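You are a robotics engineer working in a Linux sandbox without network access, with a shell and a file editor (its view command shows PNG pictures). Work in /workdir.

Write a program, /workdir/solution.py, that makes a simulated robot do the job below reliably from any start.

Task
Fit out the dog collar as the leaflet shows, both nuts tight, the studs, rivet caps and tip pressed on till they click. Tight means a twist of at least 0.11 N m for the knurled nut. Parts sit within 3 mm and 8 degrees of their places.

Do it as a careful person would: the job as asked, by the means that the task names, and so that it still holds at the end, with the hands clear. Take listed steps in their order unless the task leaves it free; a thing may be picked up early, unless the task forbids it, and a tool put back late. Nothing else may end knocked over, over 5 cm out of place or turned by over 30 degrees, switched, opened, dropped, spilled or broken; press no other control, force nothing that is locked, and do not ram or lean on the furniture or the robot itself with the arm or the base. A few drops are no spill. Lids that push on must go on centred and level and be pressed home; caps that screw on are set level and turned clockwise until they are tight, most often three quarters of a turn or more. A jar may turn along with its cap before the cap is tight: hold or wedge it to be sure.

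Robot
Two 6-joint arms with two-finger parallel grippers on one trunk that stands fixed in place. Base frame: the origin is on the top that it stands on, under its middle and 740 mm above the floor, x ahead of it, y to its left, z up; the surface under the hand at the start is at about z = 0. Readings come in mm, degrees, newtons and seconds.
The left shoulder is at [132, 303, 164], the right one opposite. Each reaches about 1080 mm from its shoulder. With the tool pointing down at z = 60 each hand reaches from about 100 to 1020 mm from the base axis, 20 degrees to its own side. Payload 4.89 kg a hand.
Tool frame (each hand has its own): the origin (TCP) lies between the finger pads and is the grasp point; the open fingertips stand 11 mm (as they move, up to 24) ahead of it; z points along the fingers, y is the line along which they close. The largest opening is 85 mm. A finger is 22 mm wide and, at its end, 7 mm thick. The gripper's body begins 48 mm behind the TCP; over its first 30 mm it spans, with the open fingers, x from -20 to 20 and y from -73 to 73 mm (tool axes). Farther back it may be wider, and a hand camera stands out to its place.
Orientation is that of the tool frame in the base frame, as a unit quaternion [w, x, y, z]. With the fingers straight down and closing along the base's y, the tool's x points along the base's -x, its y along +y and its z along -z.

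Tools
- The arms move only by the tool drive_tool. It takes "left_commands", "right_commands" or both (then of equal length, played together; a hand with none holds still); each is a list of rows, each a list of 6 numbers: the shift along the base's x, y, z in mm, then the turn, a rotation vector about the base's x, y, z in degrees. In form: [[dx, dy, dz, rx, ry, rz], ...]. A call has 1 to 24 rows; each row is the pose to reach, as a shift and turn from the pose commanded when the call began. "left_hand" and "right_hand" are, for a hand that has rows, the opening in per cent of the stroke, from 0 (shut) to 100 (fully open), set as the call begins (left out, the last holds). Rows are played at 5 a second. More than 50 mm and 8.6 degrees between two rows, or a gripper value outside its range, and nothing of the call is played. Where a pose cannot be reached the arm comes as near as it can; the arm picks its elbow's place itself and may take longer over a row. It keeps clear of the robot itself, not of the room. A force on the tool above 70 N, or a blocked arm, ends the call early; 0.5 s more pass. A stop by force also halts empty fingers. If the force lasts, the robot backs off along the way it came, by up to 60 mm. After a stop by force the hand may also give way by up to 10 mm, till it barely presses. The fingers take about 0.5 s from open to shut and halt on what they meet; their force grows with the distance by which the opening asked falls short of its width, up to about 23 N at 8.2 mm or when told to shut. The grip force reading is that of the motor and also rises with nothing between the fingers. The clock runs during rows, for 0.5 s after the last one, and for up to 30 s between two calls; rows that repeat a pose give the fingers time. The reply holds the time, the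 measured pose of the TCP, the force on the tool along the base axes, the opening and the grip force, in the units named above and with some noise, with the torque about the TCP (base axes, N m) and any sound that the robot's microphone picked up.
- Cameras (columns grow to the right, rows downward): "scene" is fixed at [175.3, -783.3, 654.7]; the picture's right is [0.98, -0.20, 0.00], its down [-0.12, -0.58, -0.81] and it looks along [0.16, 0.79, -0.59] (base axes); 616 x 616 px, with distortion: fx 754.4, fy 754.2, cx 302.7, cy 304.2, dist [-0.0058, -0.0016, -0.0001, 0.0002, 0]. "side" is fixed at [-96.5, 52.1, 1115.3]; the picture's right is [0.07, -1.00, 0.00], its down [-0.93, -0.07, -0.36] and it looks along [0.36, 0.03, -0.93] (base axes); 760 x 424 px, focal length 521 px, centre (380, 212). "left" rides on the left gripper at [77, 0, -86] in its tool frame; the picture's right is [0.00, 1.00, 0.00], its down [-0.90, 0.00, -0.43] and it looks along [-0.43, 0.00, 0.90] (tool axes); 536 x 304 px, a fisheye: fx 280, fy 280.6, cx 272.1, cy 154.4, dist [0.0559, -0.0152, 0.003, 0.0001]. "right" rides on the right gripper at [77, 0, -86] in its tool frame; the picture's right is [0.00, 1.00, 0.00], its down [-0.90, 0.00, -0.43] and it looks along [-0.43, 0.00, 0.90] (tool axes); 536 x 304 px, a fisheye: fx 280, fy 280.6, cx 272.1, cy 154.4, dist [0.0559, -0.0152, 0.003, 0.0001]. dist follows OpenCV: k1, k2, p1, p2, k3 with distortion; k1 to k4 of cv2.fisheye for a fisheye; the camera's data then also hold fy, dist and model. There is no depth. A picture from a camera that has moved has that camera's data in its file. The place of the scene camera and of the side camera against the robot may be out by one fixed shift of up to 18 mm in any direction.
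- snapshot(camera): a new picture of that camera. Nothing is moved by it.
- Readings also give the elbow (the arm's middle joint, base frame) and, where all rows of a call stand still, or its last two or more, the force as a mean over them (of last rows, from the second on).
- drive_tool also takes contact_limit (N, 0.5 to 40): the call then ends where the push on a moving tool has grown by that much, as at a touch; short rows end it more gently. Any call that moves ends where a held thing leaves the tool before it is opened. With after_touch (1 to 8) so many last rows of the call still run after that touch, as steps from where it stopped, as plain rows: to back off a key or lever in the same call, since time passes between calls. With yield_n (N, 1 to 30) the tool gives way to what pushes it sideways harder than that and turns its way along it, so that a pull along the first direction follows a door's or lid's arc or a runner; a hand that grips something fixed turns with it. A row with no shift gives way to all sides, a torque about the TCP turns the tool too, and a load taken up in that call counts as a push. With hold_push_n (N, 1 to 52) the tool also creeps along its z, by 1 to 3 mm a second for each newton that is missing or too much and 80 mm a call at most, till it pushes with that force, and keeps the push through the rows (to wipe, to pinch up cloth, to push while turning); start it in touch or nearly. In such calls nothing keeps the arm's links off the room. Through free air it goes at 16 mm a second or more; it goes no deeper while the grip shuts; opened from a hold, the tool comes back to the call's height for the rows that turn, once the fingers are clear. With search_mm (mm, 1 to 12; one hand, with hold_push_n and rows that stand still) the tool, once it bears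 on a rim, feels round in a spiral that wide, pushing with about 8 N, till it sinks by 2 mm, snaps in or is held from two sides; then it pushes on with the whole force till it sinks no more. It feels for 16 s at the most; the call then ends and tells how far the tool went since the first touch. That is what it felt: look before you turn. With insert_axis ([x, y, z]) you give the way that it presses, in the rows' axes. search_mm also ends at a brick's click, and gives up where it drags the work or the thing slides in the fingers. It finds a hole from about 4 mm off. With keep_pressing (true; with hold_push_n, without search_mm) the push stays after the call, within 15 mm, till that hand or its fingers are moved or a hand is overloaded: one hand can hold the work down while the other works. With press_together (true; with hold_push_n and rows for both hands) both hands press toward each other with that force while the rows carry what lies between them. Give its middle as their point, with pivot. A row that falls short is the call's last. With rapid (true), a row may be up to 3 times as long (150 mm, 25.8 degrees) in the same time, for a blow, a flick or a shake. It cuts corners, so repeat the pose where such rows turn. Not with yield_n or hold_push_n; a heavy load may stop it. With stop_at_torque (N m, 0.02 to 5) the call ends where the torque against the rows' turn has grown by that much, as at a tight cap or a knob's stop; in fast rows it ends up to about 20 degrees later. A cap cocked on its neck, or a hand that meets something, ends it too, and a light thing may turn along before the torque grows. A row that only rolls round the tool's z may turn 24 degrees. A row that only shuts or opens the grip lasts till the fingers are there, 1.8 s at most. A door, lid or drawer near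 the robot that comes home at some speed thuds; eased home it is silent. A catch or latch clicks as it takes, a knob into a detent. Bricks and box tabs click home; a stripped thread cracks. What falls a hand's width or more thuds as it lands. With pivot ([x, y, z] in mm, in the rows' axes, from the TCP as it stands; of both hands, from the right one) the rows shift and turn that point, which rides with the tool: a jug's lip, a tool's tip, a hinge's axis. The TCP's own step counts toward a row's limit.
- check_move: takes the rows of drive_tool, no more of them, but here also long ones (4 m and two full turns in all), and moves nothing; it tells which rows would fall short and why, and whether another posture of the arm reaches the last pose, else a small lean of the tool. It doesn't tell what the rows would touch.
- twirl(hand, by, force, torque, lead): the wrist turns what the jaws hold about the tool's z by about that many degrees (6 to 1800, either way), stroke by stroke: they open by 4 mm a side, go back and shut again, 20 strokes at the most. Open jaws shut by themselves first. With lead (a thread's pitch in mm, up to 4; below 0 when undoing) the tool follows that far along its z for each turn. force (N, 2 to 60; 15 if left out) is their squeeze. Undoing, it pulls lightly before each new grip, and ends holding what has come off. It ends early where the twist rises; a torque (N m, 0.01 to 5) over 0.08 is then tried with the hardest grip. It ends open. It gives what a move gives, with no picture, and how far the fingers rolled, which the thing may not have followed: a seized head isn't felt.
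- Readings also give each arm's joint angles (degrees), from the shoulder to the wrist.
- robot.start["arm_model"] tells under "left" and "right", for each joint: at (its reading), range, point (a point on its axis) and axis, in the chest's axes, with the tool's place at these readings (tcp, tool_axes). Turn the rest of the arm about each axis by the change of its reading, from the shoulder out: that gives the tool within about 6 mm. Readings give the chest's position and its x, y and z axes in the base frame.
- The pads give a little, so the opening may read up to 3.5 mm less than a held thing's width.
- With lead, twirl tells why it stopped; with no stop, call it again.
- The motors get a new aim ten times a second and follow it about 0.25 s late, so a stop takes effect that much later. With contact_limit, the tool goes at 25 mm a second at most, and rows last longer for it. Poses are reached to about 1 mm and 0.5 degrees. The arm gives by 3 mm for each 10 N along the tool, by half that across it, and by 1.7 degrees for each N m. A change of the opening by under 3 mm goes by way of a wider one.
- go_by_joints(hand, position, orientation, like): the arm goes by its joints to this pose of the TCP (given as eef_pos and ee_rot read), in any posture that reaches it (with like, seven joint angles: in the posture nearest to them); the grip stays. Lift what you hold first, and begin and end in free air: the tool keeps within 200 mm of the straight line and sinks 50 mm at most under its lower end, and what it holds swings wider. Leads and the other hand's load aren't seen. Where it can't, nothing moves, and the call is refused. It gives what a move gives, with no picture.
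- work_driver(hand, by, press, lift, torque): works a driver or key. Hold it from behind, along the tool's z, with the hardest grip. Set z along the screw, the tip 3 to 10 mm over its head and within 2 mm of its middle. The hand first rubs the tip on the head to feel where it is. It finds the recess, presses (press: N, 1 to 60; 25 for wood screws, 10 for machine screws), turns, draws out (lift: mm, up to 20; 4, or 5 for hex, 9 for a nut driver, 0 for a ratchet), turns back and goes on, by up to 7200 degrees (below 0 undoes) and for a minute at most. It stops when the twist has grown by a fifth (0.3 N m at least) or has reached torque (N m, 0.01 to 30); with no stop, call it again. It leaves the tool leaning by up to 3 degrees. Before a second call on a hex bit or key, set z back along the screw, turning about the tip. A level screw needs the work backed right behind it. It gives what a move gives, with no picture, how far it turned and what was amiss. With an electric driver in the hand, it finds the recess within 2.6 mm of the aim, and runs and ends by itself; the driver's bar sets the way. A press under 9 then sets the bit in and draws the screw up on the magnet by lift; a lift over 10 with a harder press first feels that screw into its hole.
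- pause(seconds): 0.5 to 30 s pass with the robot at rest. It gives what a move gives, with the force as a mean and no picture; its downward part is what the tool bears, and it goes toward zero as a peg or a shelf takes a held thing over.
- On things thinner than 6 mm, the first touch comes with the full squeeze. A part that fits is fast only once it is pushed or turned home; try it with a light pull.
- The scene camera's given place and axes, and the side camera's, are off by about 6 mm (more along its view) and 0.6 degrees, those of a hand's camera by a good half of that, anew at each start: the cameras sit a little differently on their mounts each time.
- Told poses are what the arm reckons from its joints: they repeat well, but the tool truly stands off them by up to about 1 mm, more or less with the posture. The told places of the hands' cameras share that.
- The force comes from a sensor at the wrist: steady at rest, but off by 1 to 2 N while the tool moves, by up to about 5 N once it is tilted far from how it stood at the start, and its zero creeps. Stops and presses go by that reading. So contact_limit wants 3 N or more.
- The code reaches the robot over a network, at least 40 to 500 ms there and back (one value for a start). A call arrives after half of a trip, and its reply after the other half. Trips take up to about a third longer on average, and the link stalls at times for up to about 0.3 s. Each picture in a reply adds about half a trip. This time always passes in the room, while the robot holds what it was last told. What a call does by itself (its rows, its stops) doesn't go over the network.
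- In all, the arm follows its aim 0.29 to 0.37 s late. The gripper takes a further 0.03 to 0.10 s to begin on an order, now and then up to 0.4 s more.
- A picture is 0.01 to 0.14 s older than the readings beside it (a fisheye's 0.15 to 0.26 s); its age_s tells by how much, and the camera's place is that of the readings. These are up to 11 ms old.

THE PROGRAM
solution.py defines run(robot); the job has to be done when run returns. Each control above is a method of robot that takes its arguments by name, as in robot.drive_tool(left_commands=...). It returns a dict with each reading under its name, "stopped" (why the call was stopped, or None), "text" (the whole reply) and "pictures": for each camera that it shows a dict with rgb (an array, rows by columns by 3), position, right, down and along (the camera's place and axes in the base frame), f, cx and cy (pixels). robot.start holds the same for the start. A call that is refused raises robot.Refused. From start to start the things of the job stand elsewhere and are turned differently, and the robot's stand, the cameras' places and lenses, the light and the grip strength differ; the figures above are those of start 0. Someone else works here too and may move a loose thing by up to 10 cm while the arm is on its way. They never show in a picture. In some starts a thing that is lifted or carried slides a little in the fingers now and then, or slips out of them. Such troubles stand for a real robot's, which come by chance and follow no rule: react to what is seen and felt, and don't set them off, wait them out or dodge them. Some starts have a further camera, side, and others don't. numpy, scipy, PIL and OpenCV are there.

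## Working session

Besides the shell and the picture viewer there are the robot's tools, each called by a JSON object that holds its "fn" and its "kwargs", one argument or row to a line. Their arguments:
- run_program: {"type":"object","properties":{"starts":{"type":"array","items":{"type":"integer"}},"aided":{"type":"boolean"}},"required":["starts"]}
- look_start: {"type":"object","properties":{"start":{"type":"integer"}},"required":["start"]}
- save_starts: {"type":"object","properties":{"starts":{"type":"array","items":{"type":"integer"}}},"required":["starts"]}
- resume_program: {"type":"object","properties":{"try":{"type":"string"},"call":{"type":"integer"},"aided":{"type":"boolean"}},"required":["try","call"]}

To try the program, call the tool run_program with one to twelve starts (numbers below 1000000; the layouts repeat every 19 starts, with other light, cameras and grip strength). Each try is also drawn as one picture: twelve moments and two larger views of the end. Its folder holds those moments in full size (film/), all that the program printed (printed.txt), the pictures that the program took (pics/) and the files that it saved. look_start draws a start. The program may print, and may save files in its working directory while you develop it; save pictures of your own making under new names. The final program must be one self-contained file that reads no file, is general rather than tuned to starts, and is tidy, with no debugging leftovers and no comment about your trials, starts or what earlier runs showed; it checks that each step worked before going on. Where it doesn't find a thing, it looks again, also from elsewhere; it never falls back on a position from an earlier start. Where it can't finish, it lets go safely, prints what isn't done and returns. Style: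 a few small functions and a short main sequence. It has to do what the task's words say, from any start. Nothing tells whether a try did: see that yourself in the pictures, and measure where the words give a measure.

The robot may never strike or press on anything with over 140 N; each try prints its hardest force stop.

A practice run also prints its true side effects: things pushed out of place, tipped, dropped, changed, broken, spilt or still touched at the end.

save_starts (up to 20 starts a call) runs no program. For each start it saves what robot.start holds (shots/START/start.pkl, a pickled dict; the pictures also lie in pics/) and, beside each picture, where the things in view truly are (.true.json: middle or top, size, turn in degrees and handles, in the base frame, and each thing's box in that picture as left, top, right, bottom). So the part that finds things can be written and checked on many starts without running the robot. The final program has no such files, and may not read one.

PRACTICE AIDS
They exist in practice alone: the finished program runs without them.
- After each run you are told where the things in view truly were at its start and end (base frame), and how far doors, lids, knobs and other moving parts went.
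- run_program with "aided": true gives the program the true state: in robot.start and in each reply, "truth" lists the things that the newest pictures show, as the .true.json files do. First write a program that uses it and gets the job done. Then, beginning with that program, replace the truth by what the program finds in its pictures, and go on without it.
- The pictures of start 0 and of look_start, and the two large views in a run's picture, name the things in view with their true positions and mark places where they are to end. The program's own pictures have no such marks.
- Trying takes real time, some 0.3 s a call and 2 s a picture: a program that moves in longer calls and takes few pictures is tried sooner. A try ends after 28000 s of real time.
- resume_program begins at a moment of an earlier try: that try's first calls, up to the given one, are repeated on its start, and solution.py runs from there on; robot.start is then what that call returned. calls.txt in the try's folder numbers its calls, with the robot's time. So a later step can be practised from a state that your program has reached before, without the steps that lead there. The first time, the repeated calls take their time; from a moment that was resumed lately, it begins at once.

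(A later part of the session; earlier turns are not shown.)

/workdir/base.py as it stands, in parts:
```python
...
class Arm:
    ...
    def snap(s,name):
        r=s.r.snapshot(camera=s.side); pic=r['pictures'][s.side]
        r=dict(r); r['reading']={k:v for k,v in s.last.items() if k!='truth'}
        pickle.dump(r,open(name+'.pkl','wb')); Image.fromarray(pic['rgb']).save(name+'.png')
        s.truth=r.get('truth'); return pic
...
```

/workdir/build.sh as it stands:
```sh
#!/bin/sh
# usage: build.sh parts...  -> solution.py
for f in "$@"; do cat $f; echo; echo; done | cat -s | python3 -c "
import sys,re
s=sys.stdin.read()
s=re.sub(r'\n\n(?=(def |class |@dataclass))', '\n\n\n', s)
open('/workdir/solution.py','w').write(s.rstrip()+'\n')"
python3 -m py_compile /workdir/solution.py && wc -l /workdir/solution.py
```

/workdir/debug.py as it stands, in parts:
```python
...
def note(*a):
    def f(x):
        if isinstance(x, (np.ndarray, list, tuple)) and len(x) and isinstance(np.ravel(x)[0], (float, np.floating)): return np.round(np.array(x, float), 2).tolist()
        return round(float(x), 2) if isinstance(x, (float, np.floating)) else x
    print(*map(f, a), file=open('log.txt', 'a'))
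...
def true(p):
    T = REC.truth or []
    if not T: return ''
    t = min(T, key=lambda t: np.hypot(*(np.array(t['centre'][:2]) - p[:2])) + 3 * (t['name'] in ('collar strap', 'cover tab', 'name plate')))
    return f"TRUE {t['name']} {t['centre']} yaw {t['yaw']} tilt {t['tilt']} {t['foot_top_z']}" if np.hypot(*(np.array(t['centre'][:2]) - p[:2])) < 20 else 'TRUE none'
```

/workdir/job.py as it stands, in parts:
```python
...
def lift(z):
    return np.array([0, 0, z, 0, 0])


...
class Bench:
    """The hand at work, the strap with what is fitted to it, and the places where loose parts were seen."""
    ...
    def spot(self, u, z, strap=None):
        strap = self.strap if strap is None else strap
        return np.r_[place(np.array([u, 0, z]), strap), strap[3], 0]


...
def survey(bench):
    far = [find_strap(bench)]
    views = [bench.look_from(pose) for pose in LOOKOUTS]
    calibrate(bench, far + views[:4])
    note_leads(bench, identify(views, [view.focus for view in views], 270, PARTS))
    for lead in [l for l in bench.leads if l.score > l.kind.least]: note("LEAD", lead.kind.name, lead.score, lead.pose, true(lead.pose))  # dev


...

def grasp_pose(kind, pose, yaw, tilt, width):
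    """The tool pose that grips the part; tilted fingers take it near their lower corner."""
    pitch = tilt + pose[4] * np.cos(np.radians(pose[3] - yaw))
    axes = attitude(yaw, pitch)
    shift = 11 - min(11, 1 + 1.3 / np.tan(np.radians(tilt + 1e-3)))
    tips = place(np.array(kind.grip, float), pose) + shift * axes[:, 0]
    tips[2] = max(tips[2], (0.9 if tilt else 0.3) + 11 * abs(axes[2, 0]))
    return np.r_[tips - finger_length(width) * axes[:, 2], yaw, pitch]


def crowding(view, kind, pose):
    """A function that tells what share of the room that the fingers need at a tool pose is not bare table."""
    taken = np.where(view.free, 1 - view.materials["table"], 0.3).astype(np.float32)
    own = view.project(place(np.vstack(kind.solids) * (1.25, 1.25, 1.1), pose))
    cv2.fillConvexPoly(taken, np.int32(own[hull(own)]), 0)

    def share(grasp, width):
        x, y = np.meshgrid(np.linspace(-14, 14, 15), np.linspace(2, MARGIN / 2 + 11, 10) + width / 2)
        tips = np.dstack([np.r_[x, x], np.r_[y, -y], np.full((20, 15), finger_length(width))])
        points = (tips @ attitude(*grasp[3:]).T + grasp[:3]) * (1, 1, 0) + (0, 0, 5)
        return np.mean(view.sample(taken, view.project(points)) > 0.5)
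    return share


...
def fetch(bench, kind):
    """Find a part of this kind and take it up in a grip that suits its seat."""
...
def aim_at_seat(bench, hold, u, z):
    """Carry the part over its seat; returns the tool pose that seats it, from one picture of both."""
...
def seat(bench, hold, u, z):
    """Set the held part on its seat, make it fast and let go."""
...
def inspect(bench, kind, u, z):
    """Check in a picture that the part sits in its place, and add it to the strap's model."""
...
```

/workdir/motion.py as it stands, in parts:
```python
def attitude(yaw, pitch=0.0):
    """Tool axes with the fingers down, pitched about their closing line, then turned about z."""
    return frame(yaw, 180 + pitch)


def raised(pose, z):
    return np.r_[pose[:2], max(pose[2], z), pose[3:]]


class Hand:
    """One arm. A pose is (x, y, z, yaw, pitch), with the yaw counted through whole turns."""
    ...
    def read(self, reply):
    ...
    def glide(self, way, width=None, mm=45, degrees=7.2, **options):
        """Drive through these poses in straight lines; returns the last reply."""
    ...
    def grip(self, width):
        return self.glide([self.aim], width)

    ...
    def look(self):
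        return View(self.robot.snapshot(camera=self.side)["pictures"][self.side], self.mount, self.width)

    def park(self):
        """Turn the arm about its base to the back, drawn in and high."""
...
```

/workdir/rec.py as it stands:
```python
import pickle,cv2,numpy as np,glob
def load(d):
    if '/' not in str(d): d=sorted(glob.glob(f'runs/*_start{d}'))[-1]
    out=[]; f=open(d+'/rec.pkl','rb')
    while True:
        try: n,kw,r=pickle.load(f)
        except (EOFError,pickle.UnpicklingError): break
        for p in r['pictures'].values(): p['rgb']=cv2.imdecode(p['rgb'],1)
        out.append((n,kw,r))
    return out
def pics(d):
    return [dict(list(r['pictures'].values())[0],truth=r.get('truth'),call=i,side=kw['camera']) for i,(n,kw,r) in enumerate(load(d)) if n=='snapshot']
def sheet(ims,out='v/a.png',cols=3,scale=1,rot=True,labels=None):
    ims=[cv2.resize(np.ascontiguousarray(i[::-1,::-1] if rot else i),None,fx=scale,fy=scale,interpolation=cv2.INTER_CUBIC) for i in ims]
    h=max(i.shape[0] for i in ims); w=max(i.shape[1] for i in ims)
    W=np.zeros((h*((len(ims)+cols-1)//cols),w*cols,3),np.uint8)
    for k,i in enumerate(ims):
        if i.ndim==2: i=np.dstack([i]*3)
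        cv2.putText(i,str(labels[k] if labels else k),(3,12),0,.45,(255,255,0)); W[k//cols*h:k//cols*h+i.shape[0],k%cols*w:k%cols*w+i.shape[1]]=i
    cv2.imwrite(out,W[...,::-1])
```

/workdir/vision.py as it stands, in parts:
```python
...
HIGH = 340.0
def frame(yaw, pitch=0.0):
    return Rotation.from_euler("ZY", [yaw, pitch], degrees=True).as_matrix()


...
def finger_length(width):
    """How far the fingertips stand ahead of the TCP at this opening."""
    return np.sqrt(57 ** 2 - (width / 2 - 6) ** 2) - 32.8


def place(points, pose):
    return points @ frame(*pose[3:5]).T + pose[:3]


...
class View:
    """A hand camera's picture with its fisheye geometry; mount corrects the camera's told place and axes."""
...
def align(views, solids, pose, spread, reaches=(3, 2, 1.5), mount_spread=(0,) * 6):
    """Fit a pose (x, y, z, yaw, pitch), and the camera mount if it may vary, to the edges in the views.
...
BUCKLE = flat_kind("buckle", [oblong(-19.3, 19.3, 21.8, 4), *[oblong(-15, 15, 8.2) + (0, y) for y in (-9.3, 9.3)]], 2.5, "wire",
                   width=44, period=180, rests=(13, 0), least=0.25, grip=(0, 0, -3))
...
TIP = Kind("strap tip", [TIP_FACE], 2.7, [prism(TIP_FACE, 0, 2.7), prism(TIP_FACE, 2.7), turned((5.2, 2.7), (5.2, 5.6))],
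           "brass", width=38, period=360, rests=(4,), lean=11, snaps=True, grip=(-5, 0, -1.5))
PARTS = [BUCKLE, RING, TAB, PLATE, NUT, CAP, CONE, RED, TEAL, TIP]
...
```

```bash
cd /workdir && grep -n -B7 -A60 "^MISHAP stopped" runs/016_start17/log.txt | grep -vE "^[0-9]+-    \{'name': '(stone|cone|buckle|lead|cover|name|strap|collar)" | cut -c1-200 | awk 'NR<=30 || (NR>=56 && NR<=84)'
```

```text
145-  #99 197.2 5 r [472.4, 184.7, 54.5] 0 F [0.3, -0.1, 0.4] Mz 0.0 w 27.5 0.0 
146-  #100 picture 26
147-LOCATE knurled nut 0.86 0.96 [472.91, 184.77, 0.0, 0.0, 0.0] TRUE knurled nut [472.0, 184.0, 5.0] yaw -136.0 tilt 0 [0.0, 11.0]
148-  #101 200.2 9 r [473.5, 185.0, 26.4] 0 F [-0.1, 0.4, 0.9] Mz 0.0 w 27.5 0.0 
149-  #102 201.5 1 r [473.5, 185.0, 26.4] 0 F [-0.1, 0.3, 0.8] Mz 0.0 w 17.6 31.5 
150-  #103 202.9 3 r [472.4, 185.0, 46.5] 0 F [-0.3, 0.1, 0.3] Mz -0.01 w 0.0 25.8 
151-  #104 203.9 24 r [472.5, 185.0, 46.3] 0 F [0.0, 0.4, 0.3] Mz 0.0 w 0.0 26.2 stopped in row 1 (right hand): the held thing left the tool; the commanded pose is now the measured one
152:MISHAP stopped in row 1 (right hand): the held thing left the tool; the commanded pose is now the measured one
157-    {'name': 'knurled nut', 'centre': [506.0, 239.0, 5.0], 'size': [18.0, 18.0, 10.0], 'yaw': 171.0, 'tilt': 0, 'foot_top_z': [0.0, 11.0]}
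158-    {'name': 'rivet cap', 'centre': [463.0, 46.0, 5.0], 'size': [12.0, 12.0, 10.0], 'yaw': 88.0, 'tilt': 0, 'foot_top_z': [0.0, 10.0]}
159-    {'name': 'knurled nut', 'centre': [472.0, 179.0, 5.0], 'size': [18.0, 18.0, 10.0], 'yaw': -135.0, 'tilt': 0, 'foot_top_z': [0.0, 11.0]}
160-    {'name': 'rivet cap', 'centre': [273.0, -173.0, 5.0], 'size': [12.0, 12.0, 10.0], 'yaw': -168.0, 'tilt': 0, 'foot_top_z': [0.0, 10.0]}
168-    {'name': 'pattern card', 'centre': [610.0, 62.0, 76.0], 'size': [360.0, 128.0, 153.0], 'yaw': -86.0, 'tilt': 0, 'foot_top_z': [0.0, 153.0]}
169-===== knurled nut -205
170-  #105 204.9 1 r [472.4, 185.0, 46.4] 0 F [0.0, 0.3, 0.0] Mz 0.0 w 26.9 0.1 
171-PLAN [505.67, 239.59, 26.12, 0.0, 0.0] 18 0 cost 0.0
172-  #107 207.8 9 r [506.0, 239.2, 120.8] 0 F [-0.3, 0.2, 0.8] Mz -0.01 w 26.9 0.0 
173-  #108 picture 27
174-LOCATE knurled nut 0.83 0.9 [505.94, 239.62, 0.0, 0.0, 0.0] TRUE knurled nut [506.0, 239.0, 5.0] yaw 171.0 tilt 0 [0.0, 11.0]
175-PLAN [505.94, 239.62, 26.12, 0.0, 0.0] 18 0 cost 0.0
176-  #110 209.6 2 r [505.8, 239.3, 120.8] 0 F [-0.2, 0.3, 0.5] Mz 0.0 w 26.9 0.1 
177-  #111 211.5 5 r [506.1, 239.3, 53.9] 0 F [0.0, -0.1, 0.5] Mz 0.0 w 26.9 0.1 
178-  #112 picture 28
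179-LOCATE knurled nut 0.82 0.94 [505.88, 239.19, 0.0, 0.0, 0.0] TRUE knurled nut [506.0, 239.0, 5.0] yaw 171.0 tilt 0 [0.0, 11.0]
180-  #113 214.3 8 r [506.1, 239.1, 26.1] 0 F [-0.2, 0.6, 1.1] Mz 0.01 w 26.9 0.1 
181-  #114 215.6 1 r [506.1, 239.1, 26.0] 0 F [-0.3, 0.2, 0.8] Mz 0.01 w 17.6 32.0 
182-  #115 217.1 3 r [505.9, 239.4, 46.5] 0 F [0.0, 0.1, -0.1] Mz -0.01 w 17.6 32.4 
183-  #116 222.7 24 r [395.2, 155.8, 68.4] 135 F [-0.2, -0.1, 0.1] Mz 0.0 w 17.6 32.2 
184-  #117 223.8 1 r [395.2, 155.8, 68.4] 135 F [0.0, 0.2, 0.0] Mz -0.01 w 17.6 32.2 
185-  #118 picture 29
211-  #137 264.1 1 r [395.6, 156.1, 57.0] -115 F [-0.1, -0.1, 0.3] Mz -0.02 w 25.6 0.1 
212-  #138 267.3 12 r [395.7, 156.2, 56.8] 135 F [-0.6, -0.1, 0.5] Mz -0.02 w 25.6 0.0 
--
483-  #369 591.3 5 r [273.4, -171.7, 54.1] 0 F [-1.0, -0.6, 0.4] Mz 0.0 w 20.8 0.0 
484-  #370 picture 68
485-LOCATE rivet cap 0.85 0.86 [273.77, -171.94, 0.0, 0.0, 0.0] TRUE rivet cap [273.0, -173.0, 5.0] yaw -168.0 tilt 0 [0.0, 10.0]
486-  #371 594.4 9 r [273.3, -171.7, 26.0] 0 F [-0.9, -0.3, 0.6] Mz 0.0 w 20.8 0.0 
487-  #372 595.6 1 r [273.3, -171.6, 26.0] 0 F [-1.1, -0.6, 1.0] Mz -0.01 w 11.5 31.4 
488-  #373 597.1 3 r [273.2, -171.5, 46.3] 0 F [-1.3, -0.5, -0.1] Mz -0.01 w 11.5 31.8 
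489-  #374 600.5 19 r [372.9, -132.7, 71.6] 59 F [-0.7, 0.0, 0.7] Mz -0.01 w 0.0 26.4 stopped in row 14 (right hand): the held thing left the tool; the commanded pose is now the measured one
490:MISHAP stopped in row 14 (right hand): the held thing left the tool; the commanded pose is now the measured one
495-    {'name': 'knurled nut', 'centre': [395.0, 155.0, 33.0], 'size': [18.0, 18.0, 10.0], 'yaw': -80.0, 'tilt': 0, 'foot_top_z': [27.0, 38.0]}
496-    {'name': 'rivet cap', 'centre': [395.0, -48.0, 25.0], 'size': [12.0, 12.0, 10.0], 'yaw': 178.0, 'tilt': 0, 'foot_top_z': [20.0, 30.0]}
497-    {'name': 'knurled nut', 'centre': [395.0, 111.0, 33.0], 'size': [18.0, 18.0, 10.0], 'yaw': -26.0, 'tilt': 0, 'foot_top_z': [27.0, 38.0]}
498-    {'name': 'rivet cap', 'centre': [317.0, -141.0, 5.0], 'size': [12.0, 12.0, 10.0], 'yaw': -131.0, 'tilt': 0, 'foot_top_z': [0.0, 10.0]}
507-===== rivet cap 62
508-  #375 603.5 11 r [390.0, -149.5, 250.6] 0 F [-1.8, -0.1, -0.3] Mz -0.02 w 85.3 0.1 
509-  #376 picture 69
510-  #377 605.8 1 r [390.0, -149.5, 250.4] 0 F [-1.8, -0.2, 0.1] Mz -0.02 w 20.8 0.1 
511-PLAN [317.41, -141.78, 26.2, 0.0, 0.0] 12 0 cost 0.0
512-  #379 607.9 5 r [317.5, -141.6, 121.3] 0 F [-1.3, -0.3, 0.4] Mz 0.0 w 20.8 0.0 
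513-  #380 picture 70
514-LOCATE rivet cap 0.76 0.45 [317.25, -140.01, 0.0, 0.0, 0.0] TRUE rivet cap [317.0, -141.0, 5.0] yaw -131.0 tilt 0 [0.0, 10.0]
515-PLAN [317.25, -140.01, 26.2, 0.0, 0.0] 12 0 cost 0.0
516-  #382 609.8 2 r [317.4, -140.6, 121.3] 0 F [-0.9, -0.8, 0.0] Mz 0.0 w 20.8 0.0 
517-  #383 611.6 5 r [317.6, -140.0, 54.2] 0 F [-1.1, -0.7, 0.8] Mz 0.0 w 20.8 0.0 
518-  #384 picture 71
519-LOCATE rivet cap 0.83 0.88 [316.69, -140.41, 0.0, 0.0, 0.0] TRUE rivet cap [317.0, -141.0, 5.0] yaw -131.0 tilt 0 [0.0, 10.0]
520-  #385 614.6 9 r [316.3, -140.3, 26.2] 0 F [-1.0, -0.3, 0.3] Mz -0.01 w 20.8 0.1 
```

```bash
cd /workdir && python3 - <<'EOF'
s=open('job.py').read()
old=s[s.index("def grasp_pose"):s.index("def crowding")]
new='''def grasp_pose(kind, pose, yaw, tilt, width):
    """The tool pose that grips the part; tilted fingers take it near their lower corner."""
    pitch = tilt + pose[4] * np.cos(np.radians(pose[3] - yaw))
    axes = attitude(yaw, pitch)
    shift = 11 - min(11, 1 + 1.3 / np.tan(np.radians(tilt + 1e-3)))
    tips = place(np.array(kind.grip, float), pose) + shift * axes[:, 0]
    if width != kind.width:
        tips += frame(yaw) @ (15, 0, 1.5)
    tips[2] = max(tips[2], (0.9 if tilt else 0.3) + 11 * abs(axes[2, 0]))
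    return np.r_[tips - finger_length(width) * axes[:, 2], yaw, pitch]


'''
s=s.replace(old,new)
open('job.py','w').write(s)
EOF
cat > exp1.py <<'EOF'
def run(robot):
    Hand(robot, "left").park()
    bench = Bench(Hand(robot, "right")); hand = bench.hand
    hand.glide([raised(hand.aim, HIGH)])
    B = [t for t in robot.start['truth'] if t['name'] == 'buckle']
    survey(bench)
    if B and B[0]['centre'][1] > 350:
        seat(bench, fetch(bench, BUCKLE), -239, 17); inspect(bench, BUCKLE, -239, 17)
    hold = fetch(bench, TIP)
    pose = aim_at_seat(bench, hold, 250, 17)
    hand.glide([np.r_[pose[:2], hand.aim[2], pose[3:]], pose + lift(12)], mm=4)
    for du, dv, f in [(0, 0, 4), (1.5, 0, 4), (-1.5, 0, 4), (0, 0, 6), (0, 0, 8), (0, 0, 14)]:
        p = pose + [dv, -du, 0, 0, 0]
        hand.glide([hand.aim * [1, 1, 0, 1, 1] + lift(pose[2] + 12), p + [0, 2, 14, 0, 0], p + lift(10), p + lift(6)], mm=2)
        before = hand.pose - pose
        r = hand.glide([hand.aim], hold_push_n=f, search_mm=3)
        hand.look()
        note("SEARCH", du, dv, f, before[:3], (hand.pose - pose)[:3], r['right_force'], true(hand.pose), r['text'].split(']]')[-1])
        if 'snap' in r['text']: break
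    hand.grip(47)
    hand.glide([hand.aim + lift(30)], mm=5)
    hand.look(); note(true(hand.pose), bench.spot(250, 17))
EOF
./build.sh vision.py motion.py job.py exp1.py debug.py
```

```text
858 /workdir/solution.py
```

{"fn": "run_program", "kwargs": {
  "starts": [18,19,6,17],
  "aided": true
}}

```text
start 18: the program ran to its end; ended at 242 s after 125 calls; force stops 0; side effects: none; picture: runs/018_start18/film.png
truly, at the start (base frame, mm): buckle middle [185.0, 363.0, 16.0], turned -97.0 degrees; lead ring middle [178.0, 299.0, 16.0], turned -97.0 degrees; cover tab middle [197.0, 219.0, 16.0], turned -97.0 degrees; name plate middle [141.0, 225.0, 15.0], turned -97.0 degrees; knurled nut middle [80.0, 234.0, 5.0], turned 26.0 degrees; rivet cap middle [191.0, 58.0, 5.0], turned -169.0 degrees; knurled nut middle [147.0, 132.0, 5.0], turned 22.0 degrees; rivet cap middle [73.0, 135.0, 5.0], turned 49.0 degrees; stone stud middle [414.0, 118.0, 7.0], turned -10.0 degrees; cone stud middle [223.0, -327.0, 9.0], turned -80.0 degrees; stone stud middle [219.0, 10.0, 7.0], turned 155.0 degrees; stone stud middle [257.0, -283.0, 7.0], turned -56.0 degrees; cone stud middle [198.0, -100.0, 9.0], turned 54.0 degrees; stone stud middle [112.0, -183.0, 7.0], turned 101.0 degrees; strap tip middle [164.0, 16.0, 5.0], turned 93.0 degrees; leaflet middle [518.0, -184.0, 133.0], turned -90.0 degrees
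truly, at the end (base frame, mm): buckle middle [294.0, 338.0, 20.0], turned 90.0 degrees; lead ring middle [178.0, 299.0, 16.0], turned -97.0 degrees; cover tab middle [197.0, 219.0, 16.0], turned -97.0 degrees; name plate middle [141.0, 225.0, 15.0], turned -97.0 degrees; knurled nut middle [80.0, 234.0, 5.0], turned 26.0 degrees; rivet cap middle [191.0, 58.0, 5.0], turned -169.0 degrees; knurled nut middle [147.0, 132.0, 5.0], turned 22.0 degrees; rivet cap middle [73.0, 135.0, 5.0], turned 49.0 degrees; stone stud middle [414.0, 118.0, 7.0], turned -10.0 degrees; cone stud middle [223.0, -327.0, 9.0], turned -80.0 degrees; stone stud middle [219.0, 10.0, 7.0], turned 155.0 degrees; stone stud middle [257.0, -283.0, 7.0], turned -56.0 degrees; cone stud middle [198.0, -100.0, 9.0], turned 54.0 degrees; stone stud middle [112.0, -183.0, 7.0], turned 101.0 degrees; strap tip middle [294.0, -154.0, 19.0], turned -90.0 degrees; tip rest middle [180.0, -175.0, 8.0], turned -90.0 degrees
real 382 from 19:46:16

start 19: the program ran to its end; ended at 90 s after 43 calls; force stops 0; side effects: none; picture: runs/018_start19/film.png
truly, at the start (base frame, mm): buckle middle [201.0, 323.0, 16.0], turned -85.0 degrees; lead ring middle [206.0, 259.0, 16.0], turned -85.0 degrees; cover tab middle [241.0, 184.0, 16.0], turned -85.0 degrees; name plate middle [186.0, 179.0, 15.0], turned -85.0 degrees; knurled nut middle [276.0, 66.0, 5.0], turned 92.0 degrees; rivet cap middle [260.0, 30.0, 5.0], turned 140.0 degrees; knurled nut middle [432.0, 84.0, 5.0], turned 30.0 degrees; rivet cap middle [53.0, 77.0, 5.0], turned -59.0 degrees; stone stud middle [200.0, -2.0, 7.0], turned 117.0 degrees; cone stud middle [407.0, 168.0, 9.0], turned -3.0 degrees;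 stone stud middle [221.0, -41.0, 7.0], turned 162.0 degrees; stone stud middle [461.0, 14.0, 7.0], turned 129.0 degrees; cone stud middle [418.0, 0.0, 9.0], turned 152.0 degrees; stone stud middle [161.0, -303.0, 7.0], turned -46.0 degrees; strap tip middle [248.0, -104.0, 5.0], turned -149.0 degrees; pattern card middle [544.0, 620.0, 76.0], turned -90.0 degrees
truly, at the end (base frame, mm): buckle middle [201.0, 323.0, 16.0], turned -85.0 degrees; lead ring middle [206.0, 259.0, 16.0], turned -85.0 degrees; cover tab middle [241.0, 184.0, 16.0], turned -85.0 degrees; name plate middle [186.0, 179.0, 15.0], turned -85.0 degrees; knurled nut middle [276.0, 66.0, 5.0], turned 92.0 degrees; rivet cap middle [260.0, 30.0, 5.0], turned 140.0 degrees; knurled nut middle [432.0, 84.0, 5.0], turned 30.0 degrees; rivet cap middle [53.0, 77.0, 5.0], turned -59.0 degrees; stone stud middle [200.0, -2.0, 7.0], turned 117.0 degrees; cone stud middle [407.0, 168.0, 9.0], turned -3.0 degrees; stone stud middle [221.0, -41.0, 7.0], turned 162.0 degrees; stone stud middle [461.0, 14.0, 7.0], turned 129.0 degrees; cone stud middle [418.0, 0.0, 9.0], turned 152.0 degrees; stone stud middle [161.0, -303.0, 7.0], turned -46.0 degrees; strap tip middle [279.0, -86.0, 5.0], turned -150.0 degrees; tip rest middle [230.0, -225.0, 8.0], turned -90.0 degrees
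raceback (most recent call last):
  File "solution.py", line 851, in run
    try: _run(REC)
         ~~~~^^^^^
  File "solution.py", line 808, in run
    pose = aim_at_seat(bench, hold, 250, 17)
  File "solution.py", line 702, in aim_at_seat
    view = bench.look_from(hold.tool_pose(bench.spot(u, 42), yaw))
  File "solution.py", line 472, in look_from
    self.go(pose, width)
    ~~~~~~~^^^^^^^^^^^^^
  File "solution.py", line 469, in go
    raise Mishap(reply["stopped"])
<run_path>.Mishap: stopped in row 7 (right hand): the held thing left the tool; the commanded pose is now the measured one

real 122 from 19:46:15

start 6: the program ran to its end; ended at 198 s after 81 calls; force stops 0; side effects: none; picture: runs/018_start6/film.png
truly, at the start (base frame, mm): buckle middle [257.0, 20.0, 16.0], turned -89.0 degrees; lead ring middle [258.0, -45.0, 16.0], turned -89.0 degrees; cover tab middle [287.0, -122.0, 16.0], turned -89.0 degrees; name plate middle [231.0, -123.0, 15.0], turned -89.0 degrees; knurled nut middle [460.0, 109.0, 5.0], turned -166.0 degrees; rivet cap middle [183.0, -415.0, 5.0], turned -176.0 degrees; knurled nut middle [370.0, 152.0, 5.0], turned 8.0 degrees; rivet cap middle [342.0, -71.0, 5.0], turned 4.0 degrees; stone stud middle [232.0, -275.0, 7.0], turned 63.0 degrees; cone stud middle [282.0, -330.0, 9.0], turned 172.0 degrees; stone stud middle [295.0, -602.0, 7.0], turned -37.0 degrees; stone stud middle [217.0, -344.0, 7.0], turned -23.0 degrees; cone stud middle [274.0, -214.0, 9.0], turned -66.0 degrees; stone stud middle [264.0, -456.0, 7.0], turned 148.0 degrees; strap tip middle [171.0, -514.0, 5.0], turned -41.0 degrees; pattern card middle [646.0, -139.0, 76.0], turned -93.0 degrees
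truly, at the end (base frame, mm): buckle middle [257.0, 20.0, 16.0], turned -89.0 degrees; lead ring middle [258.0, -45.0, 16.0], turned -89.0 degrees; cover tab middle [287.0, -122.0, 16.0], turned -89.0 degrees; name plate middle [231.0, -123.0, 15.0], turned -89.0 degrees; knurled nut middle [460.0, 109.0, 5.0], turned -166.0 degrees; rivet cap middle [183.0, -415.0, 5.0], turned -176.0 degrees; knurled nut middle [370.0, 152.0, 5.0], turned 8.0 degrees; rivet cap middle [342.0, -71.0, 5.0], turned 4.0 degrees; stone stud middle [232.0, -275.0, 7.0], turned 63.0 degrees; cone stud middle [282.0, -330.0, 9.0], turned 172.0 degrees; stone stud middle [295.0, -602.0, 7.0], turned -37.0 degrees; stone stud middle [217.0, -344.0, 7.0], turned -23.0 degrees; cone stud middle [274.0, -214.0, 9.0], turned -66.0 degrees; stone stud middle [264.0, -456.0, 7.0], turned 148.0 degrees; strap tip middle [394.0, -504.0, 19.0], turned -91.0 degrees; tip rest middle [280.0, -525.0, 8.0], turned -90.0 degrees
real 310 from 19:46:14

start 17: the program ran to its end; ended at 171 s after 65 calls; force stops 0; side effects: none; picture: runs/018_start17/film.png
truly, at the start (base frame, mm): buckle middle [275.0, 202.0, 16.0], turned -90.0 degrees; lead ring middle [275.0, 138.0, 16.0], turned -90.0 degrees; cover tab middle [303.0, 60.0, 16.0], turned -90.0 degrees; name plate middle [247.0, 60.0, 15.0], turned -90.0 degrees; knurled nut middle [506.0, 239.0, 5.0], turned 171.0 degrees; rivet cap middle [463.0, 46.0, 5.0], turned 88.0 degrees; knurled nut middle [472.0, 184.0, 5.0], turned -136.0 degrees; rivet cap middle [273.0, -173.0, 5.0], turned -168.0 degrees; stone stud middle [481.0, 112.0, 7.0], turned 105.0 degrees; cone stud middle [152.0, 86.0, 9.0], turned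 -153.0 degrees; stone stud middle [297.0, -263.0, 7.0], turned -57.0 degrees; stone stud middle [134.0, -57.0, 7.0], turned -48.0 degrees; cone stud middle [221.0, -206.0, 9.0], turned -42.0 degrees; stone stud middle [307.0, -37.0, 7.0], turned -134.0 degrees; strap tip middle [296.0, -88.0, 5.0], turned -16.0 degrees; pattern card middle [610.0, 62.0, 76.0], turned -86.0 degrees
truly, at the end (base frame, mm): buckle middle [275.0, 202.0, 16.0], turned -90.0 degrees; lead ring middle [275.0, 138.0, 16.0], turned -90.0 degrees; cover tab middle [303.0, 60.0, 16.0], turned -90.0 degrees; name plate middle [247.0, 60.0, 15.0], turned -90.0 degrees; knurled nut middle [506.0, 239.0, 5.0], turned 171.0 degrees; rivet cap middle [463.0, 46.0, 5.0], turned 88.0 degrees; knurled nut middle [472.0, 184.0, 5.0], turned -136.0 degrees; rivet cap middle [273.0, -173.0, 5.0], turned -168.0 degrees; stone stud middle [481.0, 112.0, 7.0], turned 105.0 degrees; cone stud middle [152.0, 86.0, 9.0], turned -153.0 degrees; stone stud middle [297.0, -263.0, 7.0], turned -57.0 degrees; stone stud middle [134.0, -57.0, 7.0], turned -48.0 degrees; cone stud middle [221.0, -206.0, 9.0], turned -42.0 degrees; stone stud middle [307.0, -37.0, 7.0], turned -134.0 degrees; strap tip middle [396.0, -305.0, 21.0], turned -90.0 degrees; tip rest middle [280.0, -325.0, 8.0], turned -90.0 degrees
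real 271 from 19:46:14
```

```bash
cd /workdir && for s in 18 19 6 17; do echo "--- $s"; grep -E "^(HELD|STRAP|SEARCH|PUSH|TRUE|PICK|LOWERED|SEATED|LOCATE buckle|Trace|Mishap)" -A1 runs/018_start$s/log.txt | grep -vE "^  #|^--|^PLAN" | sed 's/TRUE strap tip//' | cut -c1-330; done
```

```text
--- 18
LOCATE buckle 0.54 0.79 [185.64, 361.4, 13.0, 84.06, 0.0] TRUE buckle [185.0, 363.0, 16.0] yaw -97.0 tilt 0 [13.0, 18.0]
LOCATE buckle 0.71 0.52 [186.37, 364.11, 13.0, 83.42, 0.0] TRUE buckle [185.0, 363.0, 16.0] yaw -97.0 tilt 0 [13.0, 18.0]
LOCATE buckle 0.8 0.62 [172.27, -53.57, 0.0, 90.45, 0.0] TRUE buckle [171.0, -54.0, 3.0] yaw -90.0 tilt 0 [0.0, 5.0]
LOCATE buckle 0.91 0.57 [172.25, -54.72, 0.0, 90.39, 0.0] TRUE buckle [171.0, -54.0, 3.0] yaw -90.0 tilt 0 [0.0, 5.0]
HELD buckle sight 0.4 [-0.59, 0.2, 0.0] fit 0.67 [-0.75, 0.34, 0.0] fit2 0.66 [-0.76, 0.35, 0.0] [296.55, 338.67, 41.93, -90.02, 0.0] TRUE buckle [296.0, 339.0, 45.0] yaw 90.0 tilt 0 [42.0, 47.0]
STRAP 0.77 [-0.09, -0.08, 0.59, -0.05, 0.0]
LOWERED [0.05, 0.2, -0.89, 0.18, 0.0] 1.6 False
SEATED buckle 0.78 [0.0, -0.55, 0.0, -0.0, 0.0] 0.69 [-0.05, -1.87, 0.0, 0.03, 0.0] [296.06, 338.67, 17.0, -90.02, 0.0] TRUE buckle [296.0, 339.0, 20.0] yaw 90.0 tilt 0 [17.0, 22.0]
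HELD strap tip sight 0.13 [-0.37, -0.0, 0.0] fit 0.52 [0.18, 0.37, 0.0] fit2 0.5 [0.16, 0.3, 0.0] [296.36, -150.36, 42.16, -90.02, 0.0]  [296.0, -154.0, 44.0] yaw -90.0 tilt 0 [38.0, 50.0]
STRAP 0.83 [-0.16, 0.09, 0.23, -0.05, 0.0]
SEARCH 0 0 4 [-0.29, 0.3, 6.32] [-2.09, 0.7, 3.72] [1.4, 1.0, 0.9]  [294.0, -154.0, 23.0] yaw -90.0 tilt 1 [16.0, 29.0] 
head pan, tilt: [1.2, 67.9]
SEARCH 1.5 0 4 [0.31, -0.5, 6.72] [-0.19, -0.0, 3.32] [0.1, 0.6, 0.5]  [296.0, -155.0, 23.0] yaw -90.0 tilt 1 [16.0, 29.0] 
head pan, tilt: [1.2, 67.9]
SEARCH -1.5 0 4 [0.01, 1.8, 6.12] [-1.59, -0.7, 4.32] [1.9, 5.7, -1.2]  [294.0, -155.0, 23.0] yaw -90.0 tilt 1 [17.0, 30.0] 
head pan, tilt: [1.2, 67.9]
SEARCH 0 0 6 [-0.49, -0.5, 6.72] [-1.89, 1.6, 2.52] [1.8, 0.5, 0.3]  [294.0, -153.0, 22.0] yaw -90.0 tilt 1 [15.0, 28.0] 
head pan, tilt: [1.2, 67.9]
SEARCH 0 0 8 [-0.29, 0.1, 6.12] [-1.19, -0.0, 1.52] [0.2, 1.0, 1.4]  [295.0, -155.0, 21.0] yaw -90.0 tilt 2 [15.0, 28.0] 
head pan, tilt: [1.2, 67.9]
SEARCH 0 0 14 [-0.39, -0.0, 6.62] [-1.99, 0.5, -0.58] [1.4, 0.9, 1.3]  [294.0, -154.0, 19.0] yaw -90.0 tilt 3 [12.0, 26.0] 
head pan, tilt: [1.2, 67.9]
 [294.0, -154.0, 19.0] yaw -90.0 tilt 2 [12.0, 26.0] [295.93, -150.33, 17.0, -90.02, 0.0]
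--- 19
Traceback (most recent call last):
  File "solution.py", line 851, in run
--- 6
HELD strap tip sight 0.15 [-0.18, 2.34, 0.0] fit 0.5 [-0.28, -0.02, 0.0] fit2 0.4 [-0.3, 2.17, 0.0] [395.51, -498.95, 41.99, -89.94, 0.0]  [395.0, -503.0, 42.0] yaw -90.0 tilt 5 [34.0, 49.0]
STRAP 0.79 [-0.31, -0.03, -0.67, 0.02, 0.0]
SEARCH 0 0 4 [0.42, -0.14, 7.59] [-0.48, -1.04, 6.79] [0.2, 2.1, 0.8]  [394.0, -505.0, 23.0] yaw -90.0 tilt 5 [15.0, 30.0] 
head pan, tilt: [-21.3, 64.1]
SEARCH 1.5 0 4 [-0.28, -1.34, 6.89] [0.22, 0.46, 6.49] [-1.0, 0.9, 1.1]  [396.0, -504.0, 23.0] yaw -90.0 tilt 4 [15.0, 30.0] 
head pan, tilt: [-21.3, 64.1]
SEARCH -1.5 0 4 [0.42, 0.46, 8.39] [0.52, -1.64, 6.29] [-0.1, 2.1, 0.2]  [395.0, -505.0, 22.0] yaw -90.0 tilt 6 [14.0, 30.0] 
head pan, tilt: [-21.3, 64.1]
SEARCH 0 0 6 [0.12, 0.06, 7.79] [-0.78, 1.16, 4.79] [0.8, 0.9, 0.2]  [394.0, -503.0, 21.0] yaw -90.0 tilt 1 [15.0, 28.0] 
head pan, tilt: [-21.3, 64.1]
SEARCH 0 0 8 [-0.58, 0.76, 5.59] [0.12, -0.74, 2.89] [-0.2, 0.8, 1.0]  [395.0, -504.0, 21.0] yaw -90.0 tilt 1 [15.0, 28.0] 
head pan, tilt: [-21.3, 64.1]
SEARCH 0 0 14 [0.02, -0.24, 6.09] [-1.08, 0.56, -0.01] [1.1, 1.8, 2.3]  [394.0, -504.0, 19.0] yaw -91.0 tilt 2 [12.0, 25.0] 
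head pan, tilt: [-21.3, 64.1]
 [394.0, -504.0, 19.0] yaw -91.0 tilt 1 [12.0, 25.0] [395.31, -499.51, 17.0, -89.94, 0.0]
--- 17
HELD strap tip sight 0.2 [0.39, -0.0, 0.0] fit 0.8 [0.5, -0.14, 0.0] fit2 0.82 [0.5, -0.14, 0.0] [395.56, -298.54, 42.07, -89.96, 0.0]  [395.0, -303.0, 44.0] yaw -90.0 tilt 0 [38.0, 50.0]
STRAP 0.76 [-0.03, -0.34, -0.99, 0.03, 0.0]
SEARCH 0 0 4 [-0.03, -0.11, 6.81] [0.67, -0.91, 5.51] [-1.6, 0.7, 1.2]  [396.0, -304.0, 23.0] yaw -89.0 tilt 2 [16.0, 30.0] 
stopped in row 1 (right hand): it sank and bears again, or is held from two sides; the commanded pose is now the measured one
SEARCH 1.5 0 4 [0.37, -1.41, 7.91] [0.47, -0.61, 5.21] [-0.7, 0.4, 0.9]  [396.0, -304.0, 23.0] yaw -90.0 tilt 0 [17.0, 29.0] 
stopped in row 1 (right hand): it sank and bears again, or is held from two sides; the commanded pose is now the measured one
SEARCH -1.5 0 4 [0.27, 0.39, 5.91] [-0.03, -1.51, 4.61] [-0.2, 0.4, 1.2]  [395.0, -305.0, 22.0] yaw -89.0 tilt 1 [16.0, 29.0] 
stopped in row 1 (right hand): it sank and bears again, or is held from two sides; the commanded pose is now the measured one
SEARCH 0 0 6 [-0.53, -0.11, 5.71] [-1.43, -1.11, 4.41] [1.9, 0.5, 0.5]  [394.0, -305.0, 22.0] yaw -90.0 tilt 1 [16.0, 29.0] 
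stopped in row 1 (right hand): it sank and bears again, or is held from two sides; the commanded pose is now the measured one
SEARCH 0 0 8 [0.17, -0.71, 6.71] [-1.13, -0.01, 3.31] [0.3, -0.5, 1.6]  [394.0, -303.0, 21.0] yaw -91.0 tilt 1 [15.0, 28.0] 
stopped in row 1 (right hand): it sank and bears again, or is held from two sides; the commanded pose is now the measured one
SEARCH 0 0 14 [-1.03, 0.19, 6.11] [0.47, -1.11, 2.41] [-2.8, -0.5, 0.6]  [396.0, -305.0, 21.0] yaw -90.0 tilt 1 [14.0, 27.0] 
stopped in row 1 (right hand): it sank and bears again, or is held from two sides; the commanded pose is now the measured one
 [396.0, -305.0, 21.0] yaw -90.0 tilt 1 [14.0, 27.0] [395.44, -299.55, 17.0, -89.96, 0.0]
```

```bash
cd /workdir
grep -E "^HELD (lead|buckle)" runs/016_start*/log.txt | sed -E 's/sight.*fit2 [0-9.]+ \[[^]]*\]//' | cut -c1-170; grep -B8 "^HELD" runs/018_start6/log.txt | cut -c1-150; python3 -c "
from rec import *
P=pics('runs/018_start6'); Q=pics('runs/017_start6')
def crop(p): return p['rgb'][120:250,200:340]
import re
def idx(d):
    t=open(d+'/log.txt').read(); return int(re.findall(r'picture (\d+)\nHELD',t)[0])
sheet([crop(Q[idx('runs/017_start6')]),crop(P[idx('runs/018_start6')])],'v/a.png',2,5)
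"
```

```text
runs/016_start17/log.txt:HELD buckle  [395.41, 190.42, 42.27, -89.97, 0.0] TRUE buckle [395.0, 190.0, 45.0] yaw 90.0 tilt 0 [42.0, 47.0]
runs/016_start17/log.txt:HELD lead ring  [395.61, 79.59, 42.13, -89.97, 0.0] TRUE lead ring [396.0, 79.0, 45.0] yaw -89.0 tilt 1 [42.0, 48.0]
runs/016_start18/log.txt:HELD lead ring  [296.23, 228.49, 41.78, -90.02, 0.0] TRUE lead ring [296.0, 229.0, 45.0] yaw -90.0 tilt 2 [41.0, 48.0]
runs/016_start19/log.txt:HELD buckle  [345.86, 290.12, 41.69, -89.97, 0.0] TRUE buckle [346.0, 289.0, 45.0] yaw 90.0 tilt 1 [42.0, 47.0]
runs/016_start19/log.txt:HELD lead ring  [345.81, 180.28, 41.95, -89.97, 0.0] TRUE lead ring [346.0, 180.0, 45.0] yaw -90.0 tilt 1 [42.0, 47.0]
runs/016_start19/log.txt:HELD lead ring  [345.32, 180.5, 42.14, -89.97, 0.0] TRUE lead ring [345.0, 180.0, 45.0] yaw -90.0 tilt 0 [42.0, 48.0]
runs/016_start6/log.txt:HELD buckle  [394.4, -10.33, 41.97, -89.92, 0.0] TRUE buckle [395.0, -11.0, 45.0] yaw 90.0 tilt 2 [42.0, 48.0]
runs/016_start6/log.txt:HELD lead ring  [395.09, -119.89, 41.83, -89.92, 0.0] TRUE lead ring [396.0, -120.0, 45.0] yaw -89.0 tilt 1 [42.0, 48.0]
  #53 109.2 5 r [195.7, 146.3, 53.7] 0 F [0.3, 1.2, 0.0] Mz 0.03 w 47.2 0.0 
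  #54 picture 17
LOCATE strap tip 0.9 0.65 [191.35, 146.09, 4.0, -0.11, 11.0] TRUE strap tip [196.0, 146.0, 5.0] yaw 0.0 tilt 11 [-4.0, 14.0]
  #55 113.1 9 r [190.1, 145.8, 25.2] 0 F [-0.4, 1.4, 1.0] Mz 0.05 w 47.2 0.1 
  #56 115.0 1 r [190.2, 145.7, 25.4] 0 F [-0.3, 1.4, 0.9] Mz 0.04 w 37.9 25.0 
  #57 116.4 3 r [190.1, 145.6, 45.1] 0 F [0.5, 0.8, -0.9] Mz 0.0 w 37.9 24.4 
  #58 121.9 23 r [395.5, -494.0, 62.9] -90 F [0.0, 1.0, 1.1] Mz 0.01 w 37.9 24.0 
  #59 picture 18
HELD strap tip sight 0.15 [-0.18, 2.34, 0.0] fit 0.5 [-0.28, -0.02, 0.0] fit2 0.4 [-0.3, 2.17, 0.0] [395.51, -498.95, 41.99, -89.94, 0.0] TRUE strap t
```

View /workdir/v/a.png

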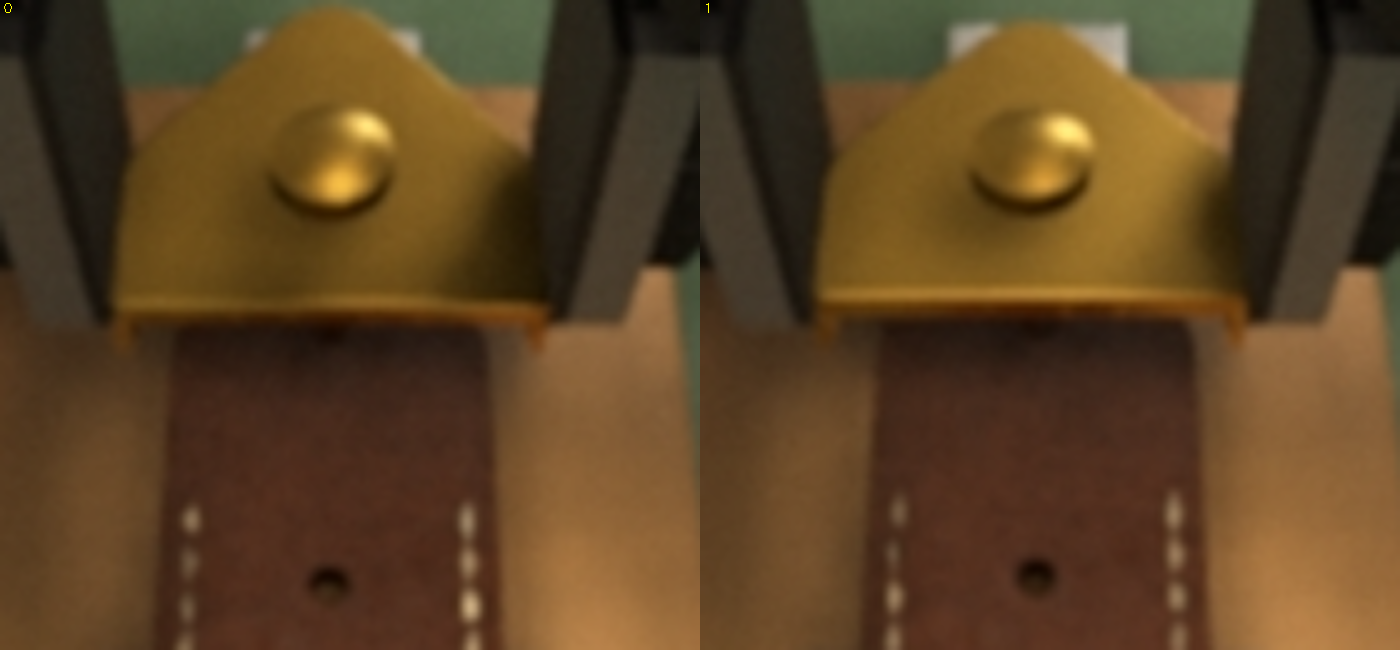

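```bash
cd /workdir && cat > t_held.py <<'EOF'
import sys,re,glob
from rec import *
from vision import *
K={k.name:k for k in PARTS}
def held(d):
    t=open(d+'/log.txt').read(); L=load(d)
    P=[(list(r['pictures'].values())[0],r['right_width'] if 'right_width' in r else None,i) for i,(n,kw,r) in enumerate(L) if n=='snapshot']
    mount=np.array(eval(re.search(r'CALIB \[.*?\] \S+ (\[.*\])',t)[1]))
    for m in re.finditer(r'picture (\d+)\nHELD ([a-z ]+?) (?:sight|fit).* (\[[^\]]*\]) TRUE (.*)',t):
        p,w,i=P[int(m[1])]
        w=[r['right_width'] for n,kw,r in L[:i] if 'right_width' in r][-1]
        yield K[m[2]],View(p,mount.copy(),w),np.array(eval(m[3])),m[4]
if __name__=='__main__':
    rows=[]
    for d in sorted(glob.glob('runs/01[678]_*')):
        if 'CALIB' not in open(d+'/log.txt').read(): continue
        for kind,view,due,tr in held(d):
            fit,share=align([view],kind.solids,due,[1.5,1.5,0,bool(kind.period),0])
            f2,s2=align([view],kind.solids,due,[1.5,1.5,0,bool(kind.period),4*bool(kind.period)],(4,3,2,1.5))
            o=(fit-due)[:3]@view.tool_axes; o2=(f2-due)[:3]@view.tool_axes
            m=re.search(r'tilt (\d+) \[(\S+),',tr)
            rows.append((kind.name,d[5:],share,o[0],o[1],s2,o2[0],f2[4],int(m[1]),float(m[2])-due[2]))
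    for name in K:
        R=[r for r in rows if r[0]==name]
        print(name,' '.join(f"[{r[2]:.2f} {r[3]:+.1f} {r[4]:+.1f}"+(f"|{r[6]:+.1f} p{r[7]:+.0f}/{r[8]}" if K[name].period else f"/{r[8]}")+f" z{r[9]:+.0f}]" for r in R[::(3 if len(R)>20 else 1)]+R[-1:]*(len(R)>20)))
EOF
python3 t_held.py
```

```text
buckle [0.76 +1.2 +0.4|+1.1 p-1/0 z-0] [0.66 -0.1 -0.4|+0.3 p-2/1 z+0] [0.51 -0.4 +0.2|+0.1 p+1/2 z+0] [0.67 +0.7 +0.3|+0.6 p-1/0 z+0]
lead ring [0.68 +1.0 -0.2|+0.7 p+2/1 z-0] [0.63 +0.2 +0.6|+0.2 p-1/2 z-1] [0.67 +0.5 -0.2|+0.2 p-2/1 z+0] [0.68 +0.5 +0.2|+0.2 p-1/0 z-0] [0.62 -0.3 +0.2|-0.2 p+1/1 z+0]
cover tab [0.86 +0.4 -0.0|+0.4 p-0/1 z+0] [0.76 -0.7 +0.1|-0.6 p+0/2 z-1] [0.85 -0.8 -0.2|-0.8 p+0/2 z-0] [0.77 -0.7 -0.1|-0.7 p+0/2 z-0]
name plate [0.76 -0.5 +0.1|-0.6 p+1/2 z-0] [0.83 -0.3 -0.0|-0.4 p-0/2 z-1] [0.71 -0.8 -0.1|-0.9 p+1/1 z+0] [0.76 -0.6 +0.1|-0.6 p+0/3 z-0]
knurled nut [0.71 -0.7 +0.1/0 z+1] [0.77 +0.8 +0.1/0 z-2] [0.75 +0.6 +0.1/0 z+0] [0.68 +0.5 +0.1/0 z+0] [0.66 +0.3 -0.0/0 z+0] [0.68 -0.0 -0.3/0 z-0] [0.67 -0.1 -0.0/0 z+1] [0.67 +0.1 -0.0/0 z-0]
rivet cap [0.76 -0.5 +0.0/0 z+0] [0.95 -0.5 +0.0/0 z-0] [0.66 +0.2 +0.4/0 z+0] [0.85 +0.4 +0.1/0 z+0] [0.74 -0.4 -0.3/1 z-0] [0.88 -0.6 -0.3/2 z+0] [0.82 -0.8 -0.1/0 z+0] [0.82 +0.1 -0.0/0 z+0]
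cone stud [0.90 -0.2 +0.1/0 z+0] [0.89 -0.0 -0.0/0 z-0] [0.62 +0.1 -0.2/2 z-0] [0.80 +0.5 +0.1/0 z+0] [0.76 -0.1 -0.2/0 z+0] [0.87 -0.2 -0.3/0 z+1] [0.75 -0.0 -0.1/1 z+1] [0.56 -0.1 +0.1/0 z-0]
red stud [0.58 -0.1 +0.1/0 z-0] [0.51 -0.3 +0.2/2 z-0] [0.47 +0.2 +0.2/0 z+0] [0.59 -0.0 +0.1/0 z+0] [0.47 -0.7 -0.0/1 z+1] [0.48 +0.1 -0.2/0 z+0] [0.59 +0.8 -0.0/0 z-0] [0.64 -0.1 -0.1/1 z+0]
teal stud [0.64 -0.3 -0.3/0 z-0] [0.61 -0.4 +0.0/0 z-0] [0.60 +0.4 -0.2/0 z-0] [0.62 +0.8 +0.2/0 z+0] [0.59 +0.8 -0.2/0 z+0] [0.49 -0.1 -0.1/0 z-0] [0.56 -0.0 -0.0/0 z-0] [0.60 +0.2 -0.0/0 z+0]
strap tip [0.73 -0.7 -0.2|-0.7 p-0/1 z-4] [0.74 -0.6 -0.1|-0.5 p-1/0 z-4] [0.83 +0.0 -0.2|+0.0 p-0/0 z-4] [0.52 -0.1 +0.3|-0.1 p-0/0 z-4] [0.54 +0.1 +0.2|+0.1 p-0/0 z-4] [0.50 +0.2 +0.2|+0.3 p+1/0 z-4] [0.58 +0.1 +0.0|+0.1 p-0/0 z-4] [0.54 -0.2 -0.1|-0.1 p+0/0 z-4] [0.56 -0.2 -0.1|-0.2 p-0/0 z-4] [0.42 +0.2 -0.4|-0.5 p+2/0 z-4] [0.42 -0.1 +0.2|-0.6 p+0/1 z-5] [0.51 +0.4 +0.2|+1.1 p+4/4 z-8] [0.81 +0.1 -0.2|-0.8 p+3/0 z-5] [0.83 -0.5 -0.2|-0.5 p-0/0 z-4] [0.49 +0.3 -0.1|+1.2 p+5/5 z-8]
```

```bash
cd /workdir && cp job.py job_v1.py && python3 -c "
from rec import *
for n,kw,r in load('runs/018_start18'):
    if 'search_mm' in kw or 'snap' in r['text']: print(kw.get('hold_push_n'), r['text'].split('head pan')[-1][20:].replace('\n',' / ')[:300])
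" | tail -3; grep -h "heard" runs/016_start*/log.txt | sed 's/.*heard/heard/' | cut -c1-60 | sort | uniq -c; python3 -c "
from rec import *
import collections
c=collections.Counter()
for s in (19,6,17,18):
  for n,kw,r in load(f'runs/016_start{s}'):
    for l in r['text'].split('\n'):
        if 'heard' in l: c[l]+=1
print(c, [k for k in r.keys()])
"
```

```text
6 stopped in row 1 (right hand): it sank and bears again, or is held from two sides; the commanded pose is now the measured one
8 stopped in row 1 (right hand): it sank and bears again, or is held from two sides; the commanded pose is now the measured one
14 heard: snap / stopped in row 1 (right hand): it sank and bears again, or is held from two sides; the commanded pose is now the measured one
      3 heard: snap
      2 heard: snap / stopped in row 11 (right hand): the force on t
     12 heard: snap / stopped in row 12 (right hand): the force on t
      1 heard: snap / stopped in row 3 (right hand): the force on th
      2 heard: snap / stopped in row 4 (right hand): the force on th
      8 heard: snap / stopped in row 5 (right hand): the force on th
      4 heard: snap / stopped in row 6 (right hand): the force on th
Counter({'heard: snap': 32}) ['stopped', 'text', 'clock', 'left_eef_pos', 'left_ee_rot', 'left_force', 'left_moment', 'left_width', 'left_grasp_force', 'left_joint angles', 'left_elbow', 'right_eef_pos', 'right_ee_rot', 'right_force', 'right_moment', 'right_width', 'right_grasp_force', 'right_joint angles', 'right_elbow', "right joints allow a turn about the tool's z of", 'chest position', 'chest axes', 'head pan, tilt', 'truth', 'pictures']
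```

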